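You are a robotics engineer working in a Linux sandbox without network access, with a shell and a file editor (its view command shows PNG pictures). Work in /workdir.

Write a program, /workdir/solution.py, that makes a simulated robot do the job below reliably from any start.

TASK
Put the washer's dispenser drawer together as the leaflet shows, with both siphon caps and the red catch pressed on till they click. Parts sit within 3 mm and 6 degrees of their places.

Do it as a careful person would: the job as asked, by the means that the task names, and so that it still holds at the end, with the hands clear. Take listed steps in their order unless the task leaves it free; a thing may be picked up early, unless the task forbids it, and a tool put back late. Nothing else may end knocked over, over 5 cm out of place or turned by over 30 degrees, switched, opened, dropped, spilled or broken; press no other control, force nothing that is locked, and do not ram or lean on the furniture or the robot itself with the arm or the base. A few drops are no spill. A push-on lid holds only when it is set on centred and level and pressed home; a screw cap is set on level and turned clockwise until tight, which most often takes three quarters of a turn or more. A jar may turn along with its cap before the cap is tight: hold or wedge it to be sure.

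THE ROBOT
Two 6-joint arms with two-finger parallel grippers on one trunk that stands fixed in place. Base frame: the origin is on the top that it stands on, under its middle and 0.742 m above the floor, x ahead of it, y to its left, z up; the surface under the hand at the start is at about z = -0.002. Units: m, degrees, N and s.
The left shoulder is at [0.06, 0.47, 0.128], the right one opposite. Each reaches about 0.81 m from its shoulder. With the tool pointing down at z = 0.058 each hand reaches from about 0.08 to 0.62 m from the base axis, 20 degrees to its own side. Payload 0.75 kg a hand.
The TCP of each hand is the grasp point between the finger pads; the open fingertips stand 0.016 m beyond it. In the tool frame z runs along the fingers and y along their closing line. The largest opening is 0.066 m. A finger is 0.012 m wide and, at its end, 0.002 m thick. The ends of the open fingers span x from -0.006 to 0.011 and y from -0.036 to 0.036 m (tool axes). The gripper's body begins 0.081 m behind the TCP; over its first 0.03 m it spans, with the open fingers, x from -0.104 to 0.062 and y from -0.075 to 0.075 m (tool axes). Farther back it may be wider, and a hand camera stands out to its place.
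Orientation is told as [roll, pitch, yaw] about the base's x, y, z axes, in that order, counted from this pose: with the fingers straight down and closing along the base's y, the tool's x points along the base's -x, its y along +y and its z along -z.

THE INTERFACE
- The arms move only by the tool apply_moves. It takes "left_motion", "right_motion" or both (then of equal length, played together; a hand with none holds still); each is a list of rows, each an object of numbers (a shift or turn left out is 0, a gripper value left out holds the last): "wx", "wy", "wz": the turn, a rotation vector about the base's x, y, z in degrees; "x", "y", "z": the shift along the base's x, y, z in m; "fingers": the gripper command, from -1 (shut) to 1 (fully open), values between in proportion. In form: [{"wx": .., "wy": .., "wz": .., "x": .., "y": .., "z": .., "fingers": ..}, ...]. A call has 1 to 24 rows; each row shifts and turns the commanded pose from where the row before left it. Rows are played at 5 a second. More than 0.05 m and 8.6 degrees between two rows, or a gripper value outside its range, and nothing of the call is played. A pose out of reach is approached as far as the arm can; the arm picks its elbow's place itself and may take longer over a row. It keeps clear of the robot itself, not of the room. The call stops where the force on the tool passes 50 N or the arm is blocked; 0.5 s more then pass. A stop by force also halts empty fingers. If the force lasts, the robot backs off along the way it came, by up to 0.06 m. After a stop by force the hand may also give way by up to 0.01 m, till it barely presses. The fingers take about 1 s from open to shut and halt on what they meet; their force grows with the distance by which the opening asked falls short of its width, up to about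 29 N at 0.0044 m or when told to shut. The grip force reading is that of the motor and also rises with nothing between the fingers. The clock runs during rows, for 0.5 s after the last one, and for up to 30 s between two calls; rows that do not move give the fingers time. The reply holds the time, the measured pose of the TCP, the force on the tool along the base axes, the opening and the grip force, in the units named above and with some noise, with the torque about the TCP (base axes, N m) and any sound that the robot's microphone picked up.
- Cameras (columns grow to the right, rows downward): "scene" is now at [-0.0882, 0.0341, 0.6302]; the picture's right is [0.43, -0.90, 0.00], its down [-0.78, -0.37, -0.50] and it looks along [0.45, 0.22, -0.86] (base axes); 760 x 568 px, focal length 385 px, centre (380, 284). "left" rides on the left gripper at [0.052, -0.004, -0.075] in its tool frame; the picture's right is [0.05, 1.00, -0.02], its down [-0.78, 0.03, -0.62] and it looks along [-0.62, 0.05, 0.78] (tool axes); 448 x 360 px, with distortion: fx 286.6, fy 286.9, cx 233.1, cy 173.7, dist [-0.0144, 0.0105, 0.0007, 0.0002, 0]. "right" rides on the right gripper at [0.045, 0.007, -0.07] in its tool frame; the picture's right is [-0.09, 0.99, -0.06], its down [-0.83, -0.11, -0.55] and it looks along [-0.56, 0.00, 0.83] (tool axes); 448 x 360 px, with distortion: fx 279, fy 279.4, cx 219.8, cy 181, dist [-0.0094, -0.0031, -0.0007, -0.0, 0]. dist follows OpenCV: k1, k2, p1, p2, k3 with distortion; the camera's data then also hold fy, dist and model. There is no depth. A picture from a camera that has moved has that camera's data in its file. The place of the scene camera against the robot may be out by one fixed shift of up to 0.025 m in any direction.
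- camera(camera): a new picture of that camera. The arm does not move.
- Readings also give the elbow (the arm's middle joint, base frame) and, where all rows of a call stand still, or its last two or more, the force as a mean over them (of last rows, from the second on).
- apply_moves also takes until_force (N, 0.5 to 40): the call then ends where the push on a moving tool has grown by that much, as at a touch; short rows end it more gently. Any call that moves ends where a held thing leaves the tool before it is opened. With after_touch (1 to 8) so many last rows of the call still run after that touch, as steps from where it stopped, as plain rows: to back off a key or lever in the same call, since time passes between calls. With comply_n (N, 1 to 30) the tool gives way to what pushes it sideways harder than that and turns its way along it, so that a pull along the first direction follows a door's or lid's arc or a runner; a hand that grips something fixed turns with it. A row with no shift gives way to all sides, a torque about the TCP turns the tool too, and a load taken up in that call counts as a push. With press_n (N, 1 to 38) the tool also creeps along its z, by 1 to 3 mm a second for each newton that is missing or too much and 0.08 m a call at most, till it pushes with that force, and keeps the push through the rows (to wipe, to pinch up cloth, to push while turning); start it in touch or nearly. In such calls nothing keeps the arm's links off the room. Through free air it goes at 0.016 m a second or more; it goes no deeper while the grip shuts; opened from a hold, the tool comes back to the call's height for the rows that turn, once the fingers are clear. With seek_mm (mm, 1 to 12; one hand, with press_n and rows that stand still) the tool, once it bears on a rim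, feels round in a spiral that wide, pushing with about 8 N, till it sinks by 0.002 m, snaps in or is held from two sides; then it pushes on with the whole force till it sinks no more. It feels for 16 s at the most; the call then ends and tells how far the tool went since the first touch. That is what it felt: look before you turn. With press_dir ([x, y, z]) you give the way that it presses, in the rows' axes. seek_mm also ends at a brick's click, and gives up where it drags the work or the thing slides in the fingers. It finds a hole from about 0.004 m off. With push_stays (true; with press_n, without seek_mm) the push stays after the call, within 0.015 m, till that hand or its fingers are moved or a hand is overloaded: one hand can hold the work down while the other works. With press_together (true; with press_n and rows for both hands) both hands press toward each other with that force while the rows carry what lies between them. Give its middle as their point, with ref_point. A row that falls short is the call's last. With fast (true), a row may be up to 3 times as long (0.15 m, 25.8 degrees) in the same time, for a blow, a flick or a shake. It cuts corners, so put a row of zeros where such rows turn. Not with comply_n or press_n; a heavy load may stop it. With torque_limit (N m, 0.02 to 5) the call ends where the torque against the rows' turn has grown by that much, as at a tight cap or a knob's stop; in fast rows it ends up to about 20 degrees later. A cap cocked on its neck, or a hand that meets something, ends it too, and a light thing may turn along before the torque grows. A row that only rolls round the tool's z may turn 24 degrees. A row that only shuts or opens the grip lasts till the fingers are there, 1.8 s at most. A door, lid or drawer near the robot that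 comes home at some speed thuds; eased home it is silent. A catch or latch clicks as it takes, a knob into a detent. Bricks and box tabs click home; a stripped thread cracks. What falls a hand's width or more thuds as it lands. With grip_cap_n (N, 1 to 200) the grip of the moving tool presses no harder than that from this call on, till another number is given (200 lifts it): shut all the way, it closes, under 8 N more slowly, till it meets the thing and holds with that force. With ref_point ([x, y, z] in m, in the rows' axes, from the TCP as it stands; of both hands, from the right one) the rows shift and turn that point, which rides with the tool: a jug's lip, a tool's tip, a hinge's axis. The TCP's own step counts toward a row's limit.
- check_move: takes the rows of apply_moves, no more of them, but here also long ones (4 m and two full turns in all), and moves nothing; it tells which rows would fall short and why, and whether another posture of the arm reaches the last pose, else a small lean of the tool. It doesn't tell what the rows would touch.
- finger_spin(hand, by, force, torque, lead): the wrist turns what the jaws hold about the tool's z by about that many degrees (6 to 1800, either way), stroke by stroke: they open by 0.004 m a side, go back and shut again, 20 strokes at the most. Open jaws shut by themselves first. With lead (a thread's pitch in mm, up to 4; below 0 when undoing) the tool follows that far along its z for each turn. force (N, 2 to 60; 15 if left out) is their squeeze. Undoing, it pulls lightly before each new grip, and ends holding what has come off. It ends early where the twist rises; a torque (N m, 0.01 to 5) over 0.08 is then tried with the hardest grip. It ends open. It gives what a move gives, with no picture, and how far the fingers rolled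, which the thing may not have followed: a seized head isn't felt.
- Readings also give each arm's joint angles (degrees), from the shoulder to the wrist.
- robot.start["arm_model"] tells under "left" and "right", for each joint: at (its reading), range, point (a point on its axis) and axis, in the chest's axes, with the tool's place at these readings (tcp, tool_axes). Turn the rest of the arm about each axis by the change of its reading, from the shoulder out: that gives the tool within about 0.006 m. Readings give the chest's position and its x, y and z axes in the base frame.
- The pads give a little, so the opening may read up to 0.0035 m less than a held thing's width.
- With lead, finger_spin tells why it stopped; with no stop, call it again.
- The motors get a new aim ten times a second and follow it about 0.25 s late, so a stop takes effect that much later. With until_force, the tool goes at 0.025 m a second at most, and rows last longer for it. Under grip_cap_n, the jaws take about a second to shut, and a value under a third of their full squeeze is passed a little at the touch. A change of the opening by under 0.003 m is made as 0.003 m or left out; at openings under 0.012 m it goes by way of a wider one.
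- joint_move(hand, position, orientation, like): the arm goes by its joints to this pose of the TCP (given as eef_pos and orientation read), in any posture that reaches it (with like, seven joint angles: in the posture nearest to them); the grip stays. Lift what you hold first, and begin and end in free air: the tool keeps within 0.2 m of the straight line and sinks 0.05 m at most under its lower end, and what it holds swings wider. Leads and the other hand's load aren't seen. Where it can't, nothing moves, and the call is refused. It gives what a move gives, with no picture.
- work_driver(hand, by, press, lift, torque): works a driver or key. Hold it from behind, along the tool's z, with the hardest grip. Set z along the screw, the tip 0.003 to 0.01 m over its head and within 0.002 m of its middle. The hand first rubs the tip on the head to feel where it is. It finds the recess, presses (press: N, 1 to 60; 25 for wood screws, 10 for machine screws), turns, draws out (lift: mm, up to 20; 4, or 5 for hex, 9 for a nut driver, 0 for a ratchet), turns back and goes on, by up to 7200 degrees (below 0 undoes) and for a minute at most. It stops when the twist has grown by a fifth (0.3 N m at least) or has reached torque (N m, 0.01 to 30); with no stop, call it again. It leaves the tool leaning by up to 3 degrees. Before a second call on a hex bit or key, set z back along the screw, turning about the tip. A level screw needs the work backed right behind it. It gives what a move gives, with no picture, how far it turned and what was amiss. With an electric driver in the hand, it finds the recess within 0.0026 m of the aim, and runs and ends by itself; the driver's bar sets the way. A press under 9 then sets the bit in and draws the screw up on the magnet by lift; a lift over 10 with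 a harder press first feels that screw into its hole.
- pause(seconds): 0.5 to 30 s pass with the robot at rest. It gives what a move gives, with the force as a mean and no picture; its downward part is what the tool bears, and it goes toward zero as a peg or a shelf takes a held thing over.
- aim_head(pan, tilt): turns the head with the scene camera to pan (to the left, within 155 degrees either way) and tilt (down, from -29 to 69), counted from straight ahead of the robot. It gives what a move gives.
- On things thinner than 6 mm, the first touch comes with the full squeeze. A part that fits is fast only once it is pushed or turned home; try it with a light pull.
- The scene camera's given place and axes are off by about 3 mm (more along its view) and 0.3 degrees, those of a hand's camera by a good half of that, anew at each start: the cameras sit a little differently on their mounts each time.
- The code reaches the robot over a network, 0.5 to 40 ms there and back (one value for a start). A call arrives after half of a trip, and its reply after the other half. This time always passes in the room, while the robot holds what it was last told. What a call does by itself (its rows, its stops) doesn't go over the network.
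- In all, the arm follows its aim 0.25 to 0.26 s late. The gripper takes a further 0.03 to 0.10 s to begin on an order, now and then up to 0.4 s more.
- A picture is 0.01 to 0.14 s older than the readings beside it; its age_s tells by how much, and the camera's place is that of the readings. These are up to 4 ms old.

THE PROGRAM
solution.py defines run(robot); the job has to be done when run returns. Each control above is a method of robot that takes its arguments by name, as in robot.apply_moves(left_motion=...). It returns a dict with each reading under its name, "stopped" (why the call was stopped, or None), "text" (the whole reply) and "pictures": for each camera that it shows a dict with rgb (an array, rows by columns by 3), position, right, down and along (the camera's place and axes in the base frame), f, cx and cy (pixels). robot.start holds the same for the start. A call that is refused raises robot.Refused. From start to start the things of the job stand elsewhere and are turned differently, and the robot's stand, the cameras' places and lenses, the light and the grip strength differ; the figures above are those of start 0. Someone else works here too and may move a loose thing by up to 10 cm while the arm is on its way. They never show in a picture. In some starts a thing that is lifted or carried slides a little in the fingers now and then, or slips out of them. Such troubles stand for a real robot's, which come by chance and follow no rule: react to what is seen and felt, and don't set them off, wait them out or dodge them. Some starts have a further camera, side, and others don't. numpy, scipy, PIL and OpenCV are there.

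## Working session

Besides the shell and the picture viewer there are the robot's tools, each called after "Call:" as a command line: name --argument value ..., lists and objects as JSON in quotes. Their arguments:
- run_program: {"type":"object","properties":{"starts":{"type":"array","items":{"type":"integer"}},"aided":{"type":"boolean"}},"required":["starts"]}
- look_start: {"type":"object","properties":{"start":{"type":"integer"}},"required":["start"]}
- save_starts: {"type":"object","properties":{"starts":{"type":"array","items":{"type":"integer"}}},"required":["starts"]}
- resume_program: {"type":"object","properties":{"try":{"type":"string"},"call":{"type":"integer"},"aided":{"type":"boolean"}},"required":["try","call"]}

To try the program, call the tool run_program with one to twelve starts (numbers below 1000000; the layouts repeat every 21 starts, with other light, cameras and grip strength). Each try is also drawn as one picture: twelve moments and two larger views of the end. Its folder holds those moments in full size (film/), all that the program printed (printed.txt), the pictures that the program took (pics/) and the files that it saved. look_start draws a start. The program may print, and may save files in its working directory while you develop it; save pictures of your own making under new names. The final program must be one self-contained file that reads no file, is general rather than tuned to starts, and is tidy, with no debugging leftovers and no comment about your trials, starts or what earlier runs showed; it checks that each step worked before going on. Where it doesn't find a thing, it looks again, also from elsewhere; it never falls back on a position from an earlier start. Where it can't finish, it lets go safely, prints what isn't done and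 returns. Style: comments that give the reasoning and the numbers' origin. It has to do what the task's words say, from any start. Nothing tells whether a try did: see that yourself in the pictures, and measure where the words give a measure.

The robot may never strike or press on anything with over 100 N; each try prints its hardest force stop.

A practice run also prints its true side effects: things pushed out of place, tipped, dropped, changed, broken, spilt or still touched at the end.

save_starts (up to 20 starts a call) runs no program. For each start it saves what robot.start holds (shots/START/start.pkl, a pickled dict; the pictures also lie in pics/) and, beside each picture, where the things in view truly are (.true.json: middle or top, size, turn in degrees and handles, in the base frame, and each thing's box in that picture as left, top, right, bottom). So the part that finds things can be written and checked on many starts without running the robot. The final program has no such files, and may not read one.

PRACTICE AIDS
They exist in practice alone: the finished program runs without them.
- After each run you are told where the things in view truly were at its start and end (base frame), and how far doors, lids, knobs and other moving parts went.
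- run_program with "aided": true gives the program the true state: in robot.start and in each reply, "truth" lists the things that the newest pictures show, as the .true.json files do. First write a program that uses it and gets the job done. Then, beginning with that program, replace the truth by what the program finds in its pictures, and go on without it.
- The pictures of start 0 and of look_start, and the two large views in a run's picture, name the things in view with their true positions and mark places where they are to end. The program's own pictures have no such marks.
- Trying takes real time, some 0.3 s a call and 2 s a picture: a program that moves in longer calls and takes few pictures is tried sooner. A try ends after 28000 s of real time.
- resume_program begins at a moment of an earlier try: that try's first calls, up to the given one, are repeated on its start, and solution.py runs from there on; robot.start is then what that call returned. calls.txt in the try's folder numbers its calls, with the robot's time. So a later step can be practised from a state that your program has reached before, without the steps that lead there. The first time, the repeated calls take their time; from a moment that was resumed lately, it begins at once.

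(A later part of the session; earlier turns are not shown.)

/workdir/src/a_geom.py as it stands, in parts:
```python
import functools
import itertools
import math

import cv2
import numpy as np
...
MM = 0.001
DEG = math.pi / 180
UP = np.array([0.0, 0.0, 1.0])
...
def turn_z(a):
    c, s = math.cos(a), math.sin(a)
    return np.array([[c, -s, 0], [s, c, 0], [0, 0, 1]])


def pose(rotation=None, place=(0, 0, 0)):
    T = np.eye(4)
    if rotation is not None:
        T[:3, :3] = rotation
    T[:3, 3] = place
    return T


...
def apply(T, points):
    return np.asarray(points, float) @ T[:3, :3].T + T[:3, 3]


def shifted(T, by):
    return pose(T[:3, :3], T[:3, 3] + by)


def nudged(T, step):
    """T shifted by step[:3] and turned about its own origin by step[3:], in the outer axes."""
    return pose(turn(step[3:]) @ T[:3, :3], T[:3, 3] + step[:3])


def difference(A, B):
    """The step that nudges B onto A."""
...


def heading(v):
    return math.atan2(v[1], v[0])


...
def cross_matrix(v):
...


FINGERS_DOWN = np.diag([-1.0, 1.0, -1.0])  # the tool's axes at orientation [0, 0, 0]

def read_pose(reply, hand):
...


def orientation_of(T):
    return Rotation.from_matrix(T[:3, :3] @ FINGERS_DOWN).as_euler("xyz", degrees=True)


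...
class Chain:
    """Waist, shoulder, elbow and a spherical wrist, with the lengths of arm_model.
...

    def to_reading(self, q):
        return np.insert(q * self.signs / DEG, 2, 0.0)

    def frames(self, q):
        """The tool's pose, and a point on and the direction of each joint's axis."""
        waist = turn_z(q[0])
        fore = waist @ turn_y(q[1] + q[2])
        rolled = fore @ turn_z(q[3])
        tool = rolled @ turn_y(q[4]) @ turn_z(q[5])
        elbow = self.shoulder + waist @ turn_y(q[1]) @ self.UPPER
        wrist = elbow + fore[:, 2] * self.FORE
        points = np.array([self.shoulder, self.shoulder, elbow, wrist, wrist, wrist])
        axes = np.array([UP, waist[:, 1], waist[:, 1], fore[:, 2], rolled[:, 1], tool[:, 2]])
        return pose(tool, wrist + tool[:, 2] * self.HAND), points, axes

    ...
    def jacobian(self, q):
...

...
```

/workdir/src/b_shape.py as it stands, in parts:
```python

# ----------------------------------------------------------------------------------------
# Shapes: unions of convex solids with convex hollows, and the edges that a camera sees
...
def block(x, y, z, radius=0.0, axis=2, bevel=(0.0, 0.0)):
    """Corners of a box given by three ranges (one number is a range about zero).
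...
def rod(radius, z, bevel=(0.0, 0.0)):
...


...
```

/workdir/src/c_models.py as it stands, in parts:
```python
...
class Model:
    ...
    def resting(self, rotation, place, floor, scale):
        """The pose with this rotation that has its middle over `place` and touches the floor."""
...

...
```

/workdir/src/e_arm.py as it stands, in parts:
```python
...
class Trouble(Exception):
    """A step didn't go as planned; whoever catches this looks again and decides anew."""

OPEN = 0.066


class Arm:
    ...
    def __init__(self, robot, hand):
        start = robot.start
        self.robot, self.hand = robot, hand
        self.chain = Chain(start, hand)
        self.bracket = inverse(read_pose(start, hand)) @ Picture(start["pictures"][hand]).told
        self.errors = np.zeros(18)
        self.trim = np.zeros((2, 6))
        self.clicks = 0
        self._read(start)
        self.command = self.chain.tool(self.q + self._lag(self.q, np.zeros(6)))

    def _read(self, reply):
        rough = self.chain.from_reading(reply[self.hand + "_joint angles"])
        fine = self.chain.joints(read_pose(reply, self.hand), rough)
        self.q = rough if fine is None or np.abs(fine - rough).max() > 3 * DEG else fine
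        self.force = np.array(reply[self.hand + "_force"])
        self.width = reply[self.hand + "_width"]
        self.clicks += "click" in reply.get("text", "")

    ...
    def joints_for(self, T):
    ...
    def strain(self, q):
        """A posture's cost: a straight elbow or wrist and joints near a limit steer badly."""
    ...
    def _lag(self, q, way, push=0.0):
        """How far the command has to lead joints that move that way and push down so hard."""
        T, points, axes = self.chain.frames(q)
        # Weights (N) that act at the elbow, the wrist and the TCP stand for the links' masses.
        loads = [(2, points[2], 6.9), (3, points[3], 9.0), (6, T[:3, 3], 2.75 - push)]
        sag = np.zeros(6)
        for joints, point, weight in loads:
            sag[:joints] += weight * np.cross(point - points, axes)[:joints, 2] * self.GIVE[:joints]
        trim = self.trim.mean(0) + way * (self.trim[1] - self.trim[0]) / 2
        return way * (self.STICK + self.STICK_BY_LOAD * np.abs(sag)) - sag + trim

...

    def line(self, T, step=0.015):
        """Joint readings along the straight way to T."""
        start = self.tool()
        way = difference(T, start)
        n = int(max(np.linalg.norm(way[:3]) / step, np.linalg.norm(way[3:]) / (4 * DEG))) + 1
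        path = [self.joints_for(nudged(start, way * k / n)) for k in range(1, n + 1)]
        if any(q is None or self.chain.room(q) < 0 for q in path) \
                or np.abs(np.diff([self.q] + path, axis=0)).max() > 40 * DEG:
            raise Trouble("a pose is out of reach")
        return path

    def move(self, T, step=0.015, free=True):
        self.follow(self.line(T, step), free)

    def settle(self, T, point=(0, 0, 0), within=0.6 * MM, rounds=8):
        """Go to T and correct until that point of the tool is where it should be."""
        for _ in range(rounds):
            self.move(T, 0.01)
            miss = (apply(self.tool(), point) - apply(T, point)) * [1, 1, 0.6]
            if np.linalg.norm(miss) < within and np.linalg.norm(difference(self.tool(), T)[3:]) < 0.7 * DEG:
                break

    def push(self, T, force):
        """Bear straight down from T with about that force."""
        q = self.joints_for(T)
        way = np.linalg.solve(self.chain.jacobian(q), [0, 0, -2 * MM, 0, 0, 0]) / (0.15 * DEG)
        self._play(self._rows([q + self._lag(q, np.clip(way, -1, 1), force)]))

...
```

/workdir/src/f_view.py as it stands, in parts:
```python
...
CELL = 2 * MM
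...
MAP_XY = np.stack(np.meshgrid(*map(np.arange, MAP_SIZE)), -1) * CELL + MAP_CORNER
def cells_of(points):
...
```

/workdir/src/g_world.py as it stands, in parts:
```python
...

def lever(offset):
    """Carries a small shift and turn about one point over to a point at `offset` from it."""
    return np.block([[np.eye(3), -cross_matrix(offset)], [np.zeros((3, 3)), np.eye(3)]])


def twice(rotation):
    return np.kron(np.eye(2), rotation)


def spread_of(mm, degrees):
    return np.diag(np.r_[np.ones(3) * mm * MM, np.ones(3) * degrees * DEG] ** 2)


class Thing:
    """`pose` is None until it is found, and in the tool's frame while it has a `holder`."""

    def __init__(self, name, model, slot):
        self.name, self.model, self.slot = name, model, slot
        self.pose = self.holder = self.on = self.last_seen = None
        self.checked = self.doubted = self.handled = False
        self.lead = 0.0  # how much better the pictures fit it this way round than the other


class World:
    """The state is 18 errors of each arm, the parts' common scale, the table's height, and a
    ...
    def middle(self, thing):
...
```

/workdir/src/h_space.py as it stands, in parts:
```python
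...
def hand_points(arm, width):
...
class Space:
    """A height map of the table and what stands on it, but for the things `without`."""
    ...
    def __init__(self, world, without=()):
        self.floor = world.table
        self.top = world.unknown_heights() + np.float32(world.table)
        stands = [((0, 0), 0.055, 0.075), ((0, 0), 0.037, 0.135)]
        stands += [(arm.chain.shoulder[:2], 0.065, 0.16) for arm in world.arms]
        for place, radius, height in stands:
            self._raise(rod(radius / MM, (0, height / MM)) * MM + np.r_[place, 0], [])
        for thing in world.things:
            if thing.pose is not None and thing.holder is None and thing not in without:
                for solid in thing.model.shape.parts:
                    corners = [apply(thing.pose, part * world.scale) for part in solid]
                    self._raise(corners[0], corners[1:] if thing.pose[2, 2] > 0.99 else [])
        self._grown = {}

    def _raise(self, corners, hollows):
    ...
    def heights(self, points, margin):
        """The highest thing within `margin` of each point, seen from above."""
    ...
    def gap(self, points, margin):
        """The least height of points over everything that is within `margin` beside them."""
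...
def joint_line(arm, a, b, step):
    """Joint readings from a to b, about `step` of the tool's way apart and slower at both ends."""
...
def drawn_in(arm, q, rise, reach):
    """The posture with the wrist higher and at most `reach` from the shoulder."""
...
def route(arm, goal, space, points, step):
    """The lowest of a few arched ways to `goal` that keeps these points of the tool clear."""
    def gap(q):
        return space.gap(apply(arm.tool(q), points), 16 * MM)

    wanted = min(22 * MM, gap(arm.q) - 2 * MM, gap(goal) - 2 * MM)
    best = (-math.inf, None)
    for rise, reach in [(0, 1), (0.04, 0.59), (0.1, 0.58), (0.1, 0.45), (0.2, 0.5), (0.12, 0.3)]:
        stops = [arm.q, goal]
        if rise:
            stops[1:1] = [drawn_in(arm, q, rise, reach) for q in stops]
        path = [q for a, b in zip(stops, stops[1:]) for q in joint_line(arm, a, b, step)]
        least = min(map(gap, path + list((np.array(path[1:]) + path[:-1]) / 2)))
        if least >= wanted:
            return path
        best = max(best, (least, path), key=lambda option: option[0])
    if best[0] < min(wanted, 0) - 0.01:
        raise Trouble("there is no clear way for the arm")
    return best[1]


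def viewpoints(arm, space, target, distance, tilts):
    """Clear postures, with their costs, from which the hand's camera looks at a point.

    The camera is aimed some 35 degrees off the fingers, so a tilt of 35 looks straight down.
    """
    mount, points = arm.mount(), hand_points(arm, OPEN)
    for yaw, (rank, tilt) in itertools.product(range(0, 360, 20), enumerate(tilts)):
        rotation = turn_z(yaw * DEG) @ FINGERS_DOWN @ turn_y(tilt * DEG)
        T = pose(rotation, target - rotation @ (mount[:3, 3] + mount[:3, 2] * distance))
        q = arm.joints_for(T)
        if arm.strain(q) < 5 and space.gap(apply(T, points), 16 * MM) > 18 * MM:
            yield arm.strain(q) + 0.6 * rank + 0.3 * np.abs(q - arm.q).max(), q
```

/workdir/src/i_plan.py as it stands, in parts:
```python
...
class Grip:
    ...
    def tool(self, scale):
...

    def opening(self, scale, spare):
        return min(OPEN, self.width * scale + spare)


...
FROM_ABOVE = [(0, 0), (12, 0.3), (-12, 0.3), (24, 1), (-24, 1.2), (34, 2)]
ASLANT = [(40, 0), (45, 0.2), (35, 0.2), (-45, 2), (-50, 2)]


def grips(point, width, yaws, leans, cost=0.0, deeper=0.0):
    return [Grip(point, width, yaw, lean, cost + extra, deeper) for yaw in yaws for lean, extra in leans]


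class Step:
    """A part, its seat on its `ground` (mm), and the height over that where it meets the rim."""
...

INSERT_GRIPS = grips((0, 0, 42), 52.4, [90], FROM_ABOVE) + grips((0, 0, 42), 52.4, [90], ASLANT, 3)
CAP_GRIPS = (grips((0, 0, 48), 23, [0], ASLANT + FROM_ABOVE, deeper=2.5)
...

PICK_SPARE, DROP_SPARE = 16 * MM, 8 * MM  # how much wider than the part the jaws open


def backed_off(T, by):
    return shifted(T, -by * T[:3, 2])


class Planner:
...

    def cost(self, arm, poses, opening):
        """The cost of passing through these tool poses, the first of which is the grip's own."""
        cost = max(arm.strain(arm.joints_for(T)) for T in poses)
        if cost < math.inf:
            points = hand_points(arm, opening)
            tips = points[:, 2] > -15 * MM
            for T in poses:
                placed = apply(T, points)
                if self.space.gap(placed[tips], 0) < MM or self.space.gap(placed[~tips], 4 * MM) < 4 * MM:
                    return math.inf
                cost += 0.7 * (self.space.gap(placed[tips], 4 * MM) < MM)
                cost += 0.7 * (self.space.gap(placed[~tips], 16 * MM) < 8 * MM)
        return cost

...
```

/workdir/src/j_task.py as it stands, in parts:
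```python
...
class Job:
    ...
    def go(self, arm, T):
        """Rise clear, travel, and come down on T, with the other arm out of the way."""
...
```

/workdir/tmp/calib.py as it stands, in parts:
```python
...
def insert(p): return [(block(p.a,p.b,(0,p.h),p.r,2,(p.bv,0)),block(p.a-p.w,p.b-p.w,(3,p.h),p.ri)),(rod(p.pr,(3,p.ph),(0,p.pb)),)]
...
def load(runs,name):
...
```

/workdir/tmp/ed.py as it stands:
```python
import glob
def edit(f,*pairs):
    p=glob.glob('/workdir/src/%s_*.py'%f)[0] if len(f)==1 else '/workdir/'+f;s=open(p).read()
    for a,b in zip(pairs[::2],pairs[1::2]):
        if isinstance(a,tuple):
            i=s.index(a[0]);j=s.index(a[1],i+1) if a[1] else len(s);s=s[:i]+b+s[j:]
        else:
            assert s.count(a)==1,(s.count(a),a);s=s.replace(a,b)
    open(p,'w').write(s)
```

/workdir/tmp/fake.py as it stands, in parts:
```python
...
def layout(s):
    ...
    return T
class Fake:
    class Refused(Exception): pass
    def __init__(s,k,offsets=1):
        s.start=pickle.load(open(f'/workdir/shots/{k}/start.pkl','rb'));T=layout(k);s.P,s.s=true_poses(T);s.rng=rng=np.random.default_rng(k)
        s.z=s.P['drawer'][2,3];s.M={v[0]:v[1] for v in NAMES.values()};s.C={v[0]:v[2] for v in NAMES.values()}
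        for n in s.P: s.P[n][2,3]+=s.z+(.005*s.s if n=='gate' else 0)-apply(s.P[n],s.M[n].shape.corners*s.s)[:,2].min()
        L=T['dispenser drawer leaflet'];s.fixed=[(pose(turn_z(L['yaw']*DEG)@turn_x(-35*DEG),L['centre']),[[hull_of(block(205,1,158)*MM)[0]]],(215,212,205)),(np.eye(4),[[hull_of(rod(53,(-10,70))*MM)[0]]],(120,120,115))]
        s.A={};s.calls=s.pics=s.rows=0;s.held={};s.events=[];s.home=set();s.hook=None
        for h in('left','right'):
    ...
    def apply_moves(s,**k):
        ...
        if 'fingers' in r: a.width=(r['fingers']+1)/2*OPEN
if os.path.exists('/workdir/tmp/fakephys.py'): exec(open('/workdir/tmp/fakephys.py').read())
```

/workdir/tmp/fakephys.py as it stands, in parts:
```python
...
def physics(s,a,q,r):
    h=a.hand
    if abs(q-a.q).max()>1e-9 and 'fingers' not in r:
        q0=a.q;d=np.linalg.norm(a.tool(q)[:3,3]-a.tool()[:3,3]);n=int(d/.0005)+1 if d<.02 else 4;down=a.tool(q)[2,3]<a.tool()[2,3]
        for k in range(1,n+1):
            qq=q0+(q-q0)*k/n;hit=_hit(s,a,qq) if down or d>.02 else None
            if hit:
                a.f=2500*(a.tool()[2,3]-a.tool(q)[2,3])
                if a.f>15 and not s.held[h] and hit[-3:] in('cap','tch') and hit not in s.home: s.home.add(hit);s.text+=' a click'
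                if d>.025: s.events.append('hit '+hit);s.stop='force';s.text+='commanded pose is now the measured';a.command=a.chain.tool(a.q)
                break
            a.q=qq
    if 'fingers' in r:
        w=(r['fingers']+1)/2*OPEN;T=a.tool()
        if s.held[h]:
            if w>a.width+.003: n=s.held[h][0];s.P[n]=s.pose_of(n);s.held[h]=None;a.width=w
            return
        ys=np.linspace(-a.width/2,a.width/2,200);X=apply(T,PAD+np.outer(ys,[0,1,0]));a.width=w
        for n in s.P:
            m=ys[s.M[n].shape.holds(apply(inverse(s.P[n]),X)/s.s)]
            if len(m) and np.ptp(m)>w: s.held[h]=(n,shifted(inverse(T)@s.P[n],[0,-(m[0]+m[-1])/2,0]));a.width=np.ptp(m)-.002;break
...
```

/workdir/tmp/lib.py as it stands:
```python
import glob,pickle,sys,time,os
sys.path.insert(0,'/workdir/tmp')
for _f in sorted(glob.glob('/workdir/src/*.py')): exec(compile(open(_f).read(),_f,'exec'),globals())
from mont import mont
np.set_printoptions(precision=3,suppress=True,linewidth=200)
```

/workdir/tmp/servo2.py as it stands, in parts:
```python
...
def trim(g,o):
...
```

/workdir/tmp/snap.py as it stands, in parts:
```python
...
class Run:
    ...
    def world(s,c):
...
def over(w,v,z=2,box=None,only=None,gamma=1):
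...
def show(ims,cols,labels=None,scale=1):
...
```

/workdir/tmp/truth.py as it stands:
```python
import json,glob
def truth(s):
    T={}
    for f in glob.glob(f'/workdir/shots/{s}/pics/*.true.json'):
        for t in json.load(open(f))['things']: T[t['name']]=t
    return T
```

```bash
cd /workdir && export OMP_NUM_THREADS=1 OPENBLAS_NUM_THREADS=1 && python - <<'E'
import sys;sys.path.insert(0,'tmp')
from ed import edit
edit('a','import functools\n','import copy\nimport functools\n','import math\n','import math\nimport re\n',
 ('def orientation_of','# ------'),'',
 ('    def to_reading','    def frames'),'',
 'FINGERS_DOWN = np.diag','''def lever(offset):
    """Carries a small shift and turn about one point over to a point at `offset` from it."""
    return np.block([[np.eye(3), -cross_matrix(offset)], [np.zeros((3, 3)), np.eye(3)]])


def twice(rotation):
    return np.kron(np.eye(2), rotation)


def spread_of(mm, degrees):
    """The covariance of a shift and a turn with these standard deviations."""
    return np.diag(np.r_[np.ones(3) * mm * MM, np.ones(3) * degrees * DEG] ** 2)


FINGERS_DOWN = np.diag''')
edit('g',('def lever(offset)','class Thing'),'')
edit('tmp/fake.py','class Fake:','''def orientation_of(T): return Rotation.from_matrix(T[:3, :3] @ FINGERS_DOWN).as_euler("xyz", degrees=True)
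Chain.to_reading=lambda self,q:np.insert(q * self.signs / DEG, 2, 0.0)
class Fake:
    def check_move(s,**k):
        s.checks=getattr(s,'checks',0)+1;assert 1<=len(list(k.values())[0])<=24;return dict(text='every row is in reach')''')
edit('tmp/fakephys.py',"' a click'","'heard: snap'","if a.f>15 and not s.held[h] and hit[-3:] in('cap','tch') and hit not in s.home: s.home.add(hit)","c=s.held[h][0] if s.held[h] and hit!='table' else hit\n                if a.f>15 and c[-3:] in('cap','tch') and c not in s.home: s.home.add(c)")
edit('e',
 '''        self.trim = np.zeros((2, 6))
        self.clicks = 0
''','''        # What the commands still lack: a shift and a turn, joint offsets, and wider bands.
        self.trim = np.zeros(18)
        self.trim_cov = np.diag(np.repeat([2 * MM, 0.2 * DEG, 0.1 * DEG], [3, 3, 12]) ** 2)
        self.barred = []  # postures in which the robot would meet itself
        self.snaps = 0
''',
 '''self.clicks += "click" in reply.get("text", "")''','''self.snaps += bool(re.search("heard:.*(snap|click)", reply.get("text", "")))''',
 '''            return math.inf
        slack''','''            return math.inf
        if self.barred and np.abs(self.barred - q).max(1).min() < 6 * DEG:
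            return math.inf
        slack''',
 ('        trim = self.trim.mean','    def line('),'''        return way * (self.STICK + self.STICK_BY_LOAD * np.abs(sag)) - sag + self._terms(q, way) @ self.trim

    def _terms(self, q, way):
        return np.c_[np.linalg.pinv(self.chain.jacobian(q), 0.01), np.eye(6), np.diag(way)]

    def _learn(self, short, way, travel):
        """A Kalman step for the trim from how far the joints fell short of their aim."""
        root = math.sqrt(min(travel, 1) + 0.01)
        drift = np.repeat([0.15 * MM, 0.01 * DEG, 0.07 * DEG * root, 0.02 * DEG * root], [3, 3, 6, 6])
        self.trim_cov += np.diag(drift ** 2)
        H = self._terms(self.q, way)
        # A joint that wasn't sent anywhere may stand anywhere in its band, and tells nothing.
        noise = H[:, :6] @ spread_of(0.4, 0.1) @ H[:, :6].T + np.diag(np.where(np.abs(way) == 1, 0.1 * DEG, 1) ** 2)
        gain = self.trim_cov @ H.T @ np.linalg.inv(H @ self.trim_cov @ H.T + noise)
        self.trim += gain @ short
        self.trim_cov -= gain @ H @ self.trim_cov

    def _play(self, rows, **options):
        for first in range(0, len(rows), 24):
            try:
                reply = self.robot.apply_moves(**{self.hand + "_motion": rows[first:first + 24]}, **options)
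            except self.robot.Refused as refusal:
                raise Trouble(str(refusal)) from refusal
            self._read(reply)
            for row in rows[first:first + 24]:
                self.command = nudged(self.command, [row.get(key, 0) for key in ROW_KEYS] * ROW_UNITS)
            if reply["stopped"]:
                self.command = read_pose(reply, self.hand)
                raise Trouble(reply["stopped"])
            if "out of reach" in reply["text"]:
                raise Trouble("the %s arm fell short" % self.hand)

    def _rows(self, aims, split=True):
        rows, at = [], self.command
        for aim in map(self.chain.tool, aims):
            step = difference(aim, at) / ROW_UNITS
            n = 1 + split * int(max(np.linalg.norm(step[:3]) / 0.049, np.linalg.norm(step[3:]) / 8.5))
            rows += [dict(zip(ROW_KEYS, (step / n).tolist()))] * n
            at = aim
        return rows

    def refusals(self, path):
        """Asks the robot at which of some 16 points of a path the arm would fall short."""
        points = path[::-(len(path) // 17 + 1)][::-1]
        rows = self._rows([q + self._lag(q, np.zeros(6)) for q in points], split=False)
        text = self.robot.check_move(**{self.hand + "_motion": rows})["text"]
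        listed = re.search(r"fall short: row ([\\d, ]+)", text)
        numbers = re.findall(r"\\d+", listed.group(1)) if listed else []
        return [str(n + 1) in numbers for n in range(len(rows))]

    def reaches(self, T):
        q = self.joints_for(T)
        if q is not None and self.refusals(list(np.linspace(self.q, q, 7)[1:]))[-1]:
            self.barred.append(q)
        return self.strain(q) < math.inf

    def follow(self, path, free=True, **options):
        """Go through these joint readings. In free air, learn from what is left over."""
        before = self.q
        ways = np.clip(np.diff([before] + list(path), axis=0) / (0.08 * DEG), -1, 1)
        # The first aim only takes up the slack, so that all joints set off together.
        aims = [before + self._lag(before, 0.7 * ways[0])]
        aims += [q + self._lag(q, way) for q, way in zip(path, ways)]
        self._play(self._rows(aims + aims[-1:]), **options)
        if free:
            short = np.clip(path[-1] - self.q, -DEG, DEG)
            stuck = np.abs(self.q - before) < 0.03 * DEG
            short[stuck] += 0.2 * DEG * ways[-1, stuck]
            self._learn(short, ways[-1], np.abs(self.q - before).max())

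''',
 ('    def move(self','    def push('),'''    def move(self, T, step=0.015, free=True):
        """Straight to T. A long way down ends at a touch; 20 N is well above the joints' friction."""
        guard = {"until_force": 20} if T[2, 3] < self.tool()[2, 3] - 8 * MM else {}
        self.follow(self.line(T, step), free, **guard)

    def miss(self, T, point):
        """How far that point of the tool is from where it would be at T."""
        return apply(self.tool(), point) - apply(T, point)

''',
 'OPEN = 0.066\n','OPEN = 0.066\nROW_KEYS, ROW_UNITS = ("x", "y", "z", "wx", "wy", "wz"), np.repeat([1, DEG], 3)\n')
edit('h',
 '''            self._raise(rod(radius / MM, (0, height / MM)) * MM + np.r_[place, 0], [])
''','''            self._raise(rod(radius / MM, (0, height / MM)) * MM + np.r_[place, 0], [])
        for arm in world.arms:  # the robot keeps its hands out of this box round an arm's foot
            self._raise(block(104, 104, (0, 85)) * MM + arm.chain.shoulder * [1, 1, 0], [])
''',
 ('    best = (-math.inf, None)\n','def viewpoints'),'''    tight = []
    for rise, reach in [(0, 1), (0.04, 0.59), (0.1, 0.58), (0.1, 0.45), (0.2, 0.5), (0.12, 0.3)]:
        stops = [arm.q, goal]
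        if rise:
            stops[1:1] = [drawn_in(arm, q, rise, reach) for q in stops]
        path = [q for a, b in zip(stops, stops[1:]) for q in joint_line(arm, a, b, step)]
        least = min(map(gap, path + list((np.array(path[1:]) + path[:-1]) / 2)))
        if least >= wanted and not any(arm.refusals(path)):
            return path
        if min(wanted, 0) - 0.01 < least < wanted:
            tight.append((least, path))
    for _, path in sorted(tight, key=lambda option: -option[0]):
        if not any(arm.refusals(path)):
            return path
    arm.barred.append(goal)
    raise Trouble("there is no clear way for the %s arm" % arm.hand)


''')
E
cat > tmp/bodyfit.py <<'E'
from lib import *
from types import SimpleNamespace as NS
O=pickle.load(open(glob.glob('runs/011*/body.pkl')[0],'rb'));k=glob.glob('runs/011*')[0].split('start')[1]
w=World(NS(start=pickle.load(open('shots/%d/start.pkl'%(int(k)%21),'rb'))));w.table=-1;sp=Space(w);A={a.hand:a for a in w.arms}
import collections;c=collections.Counter()
for h,pole,T,q,t in O:
    X=apply(T,hand_points(A[h],OPEN));c[pole,'refused' if 'short' in t else 'ok','pred bad' if sp.gap(X,4*MM)<4*MM else 'pred ok']+=1
for k in sorted(c): print(k,c[k])
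E
PYTHONPATH=tmp python tmp/bodyfit.py
```

```text
Traceback (most recent call last):
  File "/workdir/tmp/bodyfit.py", line 1, in <module>
    from lib import *
  File "/workdir/tmp/lib.py", line 3, in <module>
    for _f in sorted(glob.glob('/workdir/src/*.py')): exec(compile(open(_f).read(),_f,'exec'),globals())
                                                      ~~~~^^^^^^^^^^^^^^^^^^^^^^^^^^^^^^^^^^^^^^^^^^^^^^
  File "/workdir/src/a_geom.py", line 7, in <module>
    import cv2
ModuleNotFoundError: No module named 'cv2'
```

```bash
cd /workdir && export OMP_NUM_THREADS=1 OPENBLAS_NUM_THREADS=1 && python tmp/bodyfit.py
```

```text
(False, 'ok', 'pred bad') 44
(False, 'ok', 'pred ok') 320
(False, 'refused', 'pred bad') 102
(False, 'refused', 'pred ok') 1
(True, 'ok', 'pred bad') 43
(True, 'ok', 'pred ok') 140
(True, 'refused', 'pred bad') 49
(True, 'refused', 'pred ok') 1
```

```bash
cd /workdir && export OMP_NUM_THREADS=1 OPENBLAS_NUM_THREADS=1 && python - <<'E'
import sys;sys.path.insert(0,'tmp')
from ed import edit
edit('a','import copy\n','import collections\nimport copy\n')
edit('i',
'''    def opening(self''','''    def as_held(self, held):
        """This grip as it has turned out, with the part at `held` in the tool's frame."""
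        grip = copy.copy(self)
        grip.rotation, grip.point, grip.pad = held[:3, :3].T, np.zeros(3), held[:3, 3]
        return grip

    def opening(self''',
('ASLANT = ','def grips('),'''ASLANT = [(40, 0), (45, 0.2), (35, 0.2), (-45, 2), (-50, 2)]
# These only serve to move or turn a part on the table.
CROSSWISE = [(90, 0), (-90, 0), (70, 1), (-70, 1), (110, 1), (-110, 1), (135, 2), (-135, 2)]


''',
('INSERT_GRIPS = ','PICK_SPARE'),'''# Each grip is as deep as the walls round the seat let the fingertips go. The gate is taken
# across its tab: the jaws then centre it where its slot is tightest, and the camera sees its face.
GATE_GRIPS = grips((0, 0, 42), 28, [90], FROM_ABOVE) + grips((0, 0, 42), 8, [0], FROM_ABOVE, 3) \\
    + grips((0, 0, 43), 28, [90], ASLANT + CROSSWISE, 3, deeper=-4)
INSERT_GRIPS = grips((0, 0, 39.5), 52.4, [90], FROM_ABOVE) + grips((0, 0, 42), 52.4, [90], FROM_ABOVE, 0.5) \\
    + grips((0, 0, 41), 52.4, [90], ASLANT, 3) + grips((0, 0, 23), 52.4, [90], ASLANT + CROSSWISE, 3)
CAP_GRIPS = grips((0, 0, 48), 23, [0], ASLANT + FROM_ABOVE, deeper=2.5) \\
    + grips((0, 0, 33), 18, [0], CROSSWISE, deeper=2)
CATCH_GRIPS = grips((0, 0, 12), 28, [90], ASLANT + FROM_ABOVE + CROSSWISE, deeper=-0.5)
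FASCIA_GRIPS = grips((0, -1.35, 58.5), 13.9, [0, 180], FROM_ABOVE)
STEPS = [
    Step("gate", "drawer", (-28.5, 23.5, 3), 33, GATE_GRIPS),
    Step("catch", "drawer", (34, 75.5, 30), 11, CATCH_GRIPS, clicks=True),
    Step("bleach insert", "drawer", (34, 30.5, 3), 33, INSERT_GRIPS),
    Step("softener insert", "drawer", (34, -41.5, 3), 53, INSERT_GRIPS),
    Step("bleach cap", "bleach insert", (0, 0, 5), 31, CAP_GRIPS, clicks=True),
    Step("softener cap", "softener insert", (0, 0, 5), 31, CAP_GRIPS, clicks=True),
    Step("fascia", "drawer", (0, -99.8, 5), 51, FASCIA_GRIPS),
]

# An arm takes a part, turned by `twin`, with a grip. `goal` is the twin of the part to put on
# its seat or, for a stop on the way, its pose on the table.
Carry = collections.namedtuple("Carry", "arm grip twin goal is_stop")

''',
('    def cost(self',None),'''    def cost(self, arm, poses, opening, care=1):
        """The cost of passing through these tool poses; `care` weighs how well the arm steers."""
        cost = care * max(arm.strain(arm.joints_for(T)) for T in poses)
        if cost < math.inf:
            points = hand_points(arm, opening)
            tips = points[:, 2] > -15 * MM
            for T in poses:
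                placed = apply(T, points)
                if self.space.gap(placed[tips], 0) < 0.5 * MM or self.space.gap(placed[~tips], 4 * MM) < 4 * MM:
                    return math.inf
                cost += 0.7 * (self.space.gap(placed[tips], 4 * MM) < 0.5 * MM)
                cost += 0.7 * (self.space.gap(placed[~tips], 16 * MM) < 8 * MM)
        return cost

    def options(self, T, picking, rise, among=None, care=1):
        """For each (arm, grip) that works on the part at T: its cost and the part's best twin."""
        scale, result = self.world.scale, {}
        for arm, grip in among or itertools.product(self.world.arms, self.step.grips):
            opening = grip.opening(scale, PICK_SPARE if picking else DROP_SPARE)
            for twin in self.thing.model.twins:
                tool = T @ twin @ grip.tool(scale)
                if abs(tool[2, 1]) < 0.14 and tool[2, 2] < -0.45:
                    poses = [tool, shifted(tool, rise * UP)] + [backed_off(tool, 0.045)] * picking
                    cost = self.cost(arm, poses, opening, care) + grip.cost / 2
                    if cost < result.get((arm, grip), [math.inf])[0]:
                        result[arm, grip] = cost, twin
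        return result

    def stops(self, arms):
        """Poses, with their costs, in which the part could rest within easy reach of these arms."""
        world, model = self.world, self.thing.model
        room = cv2.distanceTransform(np.uint8(self.space.top < world.table + MM), cv2.DIST_L2, 5) * CELL
        room -= np.sort(model.shape.high - model.shape.low)[0] / 2
        cost = 8 * np.maximum(0.06 - room, 0) + 100 * ((room < 0.014) | (MAP_XY[..., 0] < 0.08))
        for arm in world.arms:
            reach = np.linalg.norm(MAP_XY - arm.chain.shoulder[:2], axis=2)
            cost += 100 * (reach < 0.2) + 40 * (reach - 0.36) ** 2 * (arm in arms)
        for _ in range(20):
            at = np.unravel_index(cost.argmin(), cost.shape)
            for rank, rest in enumerate(model.rests if cost[at] < 100 else ()):
                for yaw in range(0, 360 // len(model.twins) if abs(rest[2, 2]) > 0.9 else 360, 30):
                    T = model.resting(turn_z(yaw * DEG) @ rest, MAP_XY[at], world.table, world.scale)
                    if self.space.heights(apply(T, model.shape.points * world.scale), 12 * MM).max() < world.table + MM:
                        yield cost[at] + rank, T
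            cost[np.linalg.norm(MAP_XY - MAP_XY[at], axis=2) < 0.035] = 100

    def plan(self, seat, held=None, direct=True):
        """The cheapest next carry towards the seat, for a part at rest or already `held` in a grip.

        A stop on the table lets the other hand take over, or the same one with another grip.
        """
        thing, rise = self.thing, self.step.mouth + 0.025
        picks = {(thing.holder, held): (0, None)} if held else self.options(thing.pose, True, 0.035)
        if not picks:
            return None
        least, best = math.inf, None
        for key, (cost, twin) in self.options(seat, False, rise, picks, 3).items() if direct else ():
            if picks[key][0] + cost < least:
                least, best = picks[key][0] + cost, Carry(*key, picks[key][1], twin, False)
        ends = self.options(seat, False, rise, None, 3) if least > STOP_COST else {}
        if not ends:
            return best
        first, last = (min(choice, key=lambda key: choice[key][0]) for choice in (picks, ends))
        for stop_cost, stop in self.stops({first[0], last[0]}):
            if STOP_COST + stop_cost + picks[first][0] + ends[last][0] < least:
                drops = self.options(stop, False, 0.035, picks)
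                again = self.options(stop, True, 0.035, ends) if drops else {}
                if again:
                    key = min(drops, key=lambda key: picks[key][0] + drops[key][0])
                    cost = STOP_COST + stop_cost + picks[key][0] + drops[key][0] \\
                        + min(again[other][0] + ends[other][0] for other in again)
                    if cost < least:
                        least, best = cost, Carry(*key, picks[key][1], stop @ drops[key][1], True)
        return best

    def plan_set_down(self, held):
        """Any carry that leaves the held part at rest on the table."""
        key = (self.thing.holder, held)
        for _, stop in self.stops({key[0]}):
            for _, twin in self.options(stop, False, 0.035, [key]).values():
                return Carry(*key, None, stop @ twin, True)
        return None
''',
'''

def backed_off''','''STOP_COST = 5


def backed_off'''.replace('STOP_COST = 5\n','STOP_COST = 5\n'))
E
grep -n -B2 -A3 "STOP_COST = " src/i_plan.py
cat > tmp/plans.py <<'E'
from fake import *
def setup(s):
    r=Fake(s);w=World(r);w.scale=r.s;w.table=r.z;L=layout(s)['dispenser drawer leaflet']
    for a in w.arms: a.errors=r.A[a.hand].errors
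    Y=(MAP_XY-L['centre'][:2])@turn_z(L['yaw']*DEG)[:2,:2];w.bare=~((abs(Y[...,0])<.21)&(Y[...,1]>-.09))&(MAP_XY[...,0]<.62)&(MAP_XY[...,1]>-.55)
    for th in w.things: th.pose=r.P[th.name]
    return w
if __name__=='__main__':
  for s in eval(sys.argv[1]):
    w=setup(s);o=[];t=time.time()
    for st in STEPS:
        seat=w[st.ground].pose@pose(None,st.seat*w.scale);pl=Planner(w,st);p=pl.plan(seat);txt=''
        for k in range(3):
            if p is None: txt+='NONE';break
            txt+='%s%d'%(p.arm.hand[0].upper(),round(math.atan2(p.grip.rotation[2,0],-p.grip.rotation[2,2])/DEG))+'t'*(p.grip.width<.01)
            e=lambda T:'%d'%(p.arm.joints_for(T@p.grip.tool(w.scale))[2]/DEG)
            txt+='(%s>%s)'%(e(w[st.name].pose@p.twin),e(p.goal if p.is_stop else seat@p.goal))
            if not p.is_stop: break
            txt+='^' if p.goal[2,2]>.9 else '_';w[st.name].pose=p.goal;pl=Planner(w,st);p=pl.plan(seat)
        w[st.name].pose=seat;o.append(txt)
    print(s,'%.0fs'%(time.time()-t),'|'.join(o),flush=True)
E
(python tmp/plans.py "range(0,21,2)" > /tmp/p0 & python tmp/plans.py "range(1,21,2)" > /tmp/p1; wait); cat /tmp/p0 /tmp/p1 | sort -n
```

```text
72-
73-PICK_SPARE, DROP_SPARE = 16 * MM, 8 * MM  # how much wider than the part the jaws open
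74:STOP_COST = 5
75-
76-
77-def backed_off(T, by):
0 3s L0(59>135)|R-90(99>99)_L35(103>126)|L0(121>138)|L0(97>123)|L-135(137>106)_L40(114>134)|L-45(109>121)|R34(78>55)
1 2s L12(51>106)|R-90(65>82)_L45(72>141)|L0(116>108)|L0(65>93)|L40(69>126)|L-90(136>115)_L40(93>107)|R-24(150>62)
2 7s L0(129>109)|L-50(130>142)|L0(146>115)|L-12(72>137)|L40(131>124)|L40(121>139)|L0(67>134)
3 3s L0(70>125)|R45(53>65)_L45(88>90)|L12(142>108)|L0(117>115)|L35(129>84)|L40(143>109)|R-24(138>53)
4 1s L12(66>79)|L35(116>94)|L0(92>74)|L0(129>89)|L45(122>106)|L40(147>70)|L24(49>85)
5 2s L0(122>70)|R40(92>63)|L0(142>87)|L12(51>93)|L-90(126>115)_L40(88>109)|L90(90>116)_L40(88>115)|R0(133>82)^L0(81>94)
6 1s L0(70>85)|R40(110>69)|R12(76>61)|L0(110>95)|L40(138>69)|L40(126>74)|R24(119>56)
7 3s L34(52>103)|L-110(116>122)_L35(90>120)|L0(144>108)|L0(68>116)|L90(101>117)_L40(90>94)|L35(146>89)|L0(67>125)
8 2s L-24(50>111)|R40(111>74)^L0(84>99)|L0(149>87)|L-12(128>78)|L45(75>75)|L40(158>78)|NONE
9 4s L12(57>133)|L-90(104>118)_L40(143>131)|L0(110>118)|L0(145>109)|L-90(91>117)_L40(87>88)|L70(148>108)_L40(87>85)|L-12(66>96)
10 1s R12(100>59)|L-90(86>118)_L40(143>107)|L0(119>66)|L24(117>70)|L40(89>92)|R40(87>64)|R34(132>64)
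11 5s L0(61>88)|L45(119>110)^L0(115>80)|L0(117>92)|L12(146>99)|L-45(113>78)|R45(74>73)|L24(49>107)
12 3s L0(115>96)|L90(136>115)_L35(87>105)|L0(135>84)|L12(62>92)|L90(87>116)_L40(88>85)|R90(85>82)_L40(86>75)|L-12(98>122)
13 4s L0(141>106)|L90(76>117)_L40(88>132)^L0(117>91)|L0(144>103)|L0(66>120)|NONE|L40(147>112)|L12(54>131)
14 2s L-12t(53>83)|R45(101>65)|L0(144>100)|L0(146>114)|R-90(78>74)_L40(83>119)|L90(70>118)_L40(91>135)|R0(132>80)^L0(82>117)
15 1s R34(99>57)|L35(138>103)|L0(147>87)|L0(140>75)|L90(111>114)_L40(91>111)|L35(134>102)|NONE
16 6s L0(62>94)|R40(97>95)^L0(65>86)|L0(136>98)|L24(60>96)|L40(142>77)|L-135(138>124)_L40(94>123)|R0(123>99)^L0(62>123)
17 4s L0(114>104)|NONE|L0(131>119)|R0(78>82)^L0(79>111)|L90(151>116)_L40(88>135)|L40(142>133)|R0(142>77)^L0(80>90)
18 1s L-12(54>97)|L45(58>97)|L0(121>87)|L0(83>79)|L90(139>116)_L40(89>86)|L40(71>94)|L0(82>75)
19 2s R0(62>98)|L90(101>103)_L35(102>82)|L-12(127>65)|L0(138>74)|L-50(76>74)|L40(121>67)|R24(59>53)
20 4s R12(76>60)|L90(122>113)_L40(108>110)|L0(96>111)|L0(72>108)|L90(66>115)_L40(87>126)|L-50(92>85)|R0(105>94)^L0(66>91)
```

```bash
cd /workdir && export OMP_NUM_THREADS=1 OPENBLAS_NUM_THREADS=1 && cat > tmp/none.py <<'E'
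from plans import *
ims=[]
for s,n in eval(sys.argv[1]):
    w=setup(s)
    for st in STEPS:
        seat=w[st.ground].pose@pose(None,st.seat*w.scale)
        if st.name==n: break
        w[st.name].pose=seat
    pl=Planner(w,st);th=w[n];P=pl.options(th.pose,True,.035);E=pl.options(seat,False,st.mouth+.025,None,3)
    f=lambda D:[(k[0].hand[0],round(math.atan2(k[1].rotation[2,0],-k[1].rotation[2,2])/DEG),round(v[0],1)) for k,v in D.items()][:8]
    print(s,n,w.middle(th),'yaw x %.0f z %.0f'%(heading(th.pose[:3,0])/DEG,heading(th.pose[:3,2])/DEG),'seat',seat[:3,3],'%.0f'%(heading(seat[:3,0])/DEG),'picks',f(P),'ends',f(E))
    im=cv2.applyColorMap(np.uint8(np.clip((pl.space.top-w.table)/.1,0,1)*255),cv2.COLORMAP_JET)
    for p in(w.middle(th),seat[:3,3]): cv2.circle(im,tuple(cells_of(p).tolist()),14,(255,255,255),1)
    ims.append(np.ascontiguousarray(im[130:700,20:400].transpose(1,0,2)[::-1,::-1]))
from snap import show
show(ims,2)
E
python tmp/none.py "[(8,'fascia'),(15,'fascia'),(13,'bleach cap'),(17,'catch')]"
```

```text
8 fascia [ 0.148 -0.122  0.034] yaw x -173 z 0 seat [0.521 0.118 0.005] 47 picks [('r', 0, np.float64(0.0)), ('r', 12, np.float64(0.2)), ('r', -12, np.float64(0.2)), ('r', 24, np.float64(0.5)), ('r', -24, np.float64(0.6)), ('r', 34, np.float64(1.0)), ('r', 0, np.float64(0.0)), ('r', 12, np.float64(0.2))] ends []
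15 fascia [ 0.168 -0.227  0.033] yaw x -38 z 0 seat [0.5   0.131 0.003] 104 picks [('r', 0, np.float64(0.0)), ('r', 12, np.float64(0.2)), ('r', -12, np.float64(0.2)), ('r', 24, np.float64(0.5)), ('r', -24, np.float64(0.6)), ('r', 34, np.float64(1.0)), ('r', 0, np.float64(0.0)), ('r', 12, np.float64(0.2))] ends []
13 bleach cap [0.198 0.424 0.004] yaw x -88 z 92 seat [0.113 0.078 0.001] -164 picks [] ends [('l', 40, np.float64(0.0)), ('l', 45, np.float64(0.1)), ('l', 35, np.float64(0.1)), ('l', -45, np.float64(1.0)), ('l', -50, np.float64(1.0)), ('l', 0, np.float64(0.0)), ('l', 12, np.float64(0.2)), ('l', -12, np.float64(0.2))]
17 catch [ 0.065 -0.07   0.008] yaw x 139 z 49 seat [0.18  0.173 0.03 ] 97 picks [] ends [('l', 40, np.float64(0.0)), ('l', 45, np.float64(0.1)), ('l', 35, np.float64(0.1)), ('l', -45, np.float64(1.0)), ('l', -50, np.float64(1.0)), ('l', 0, np.float64(0.0)), ('l', 12, np.float64(0.2)), ('l', -12, np.float64(0.2))]
```

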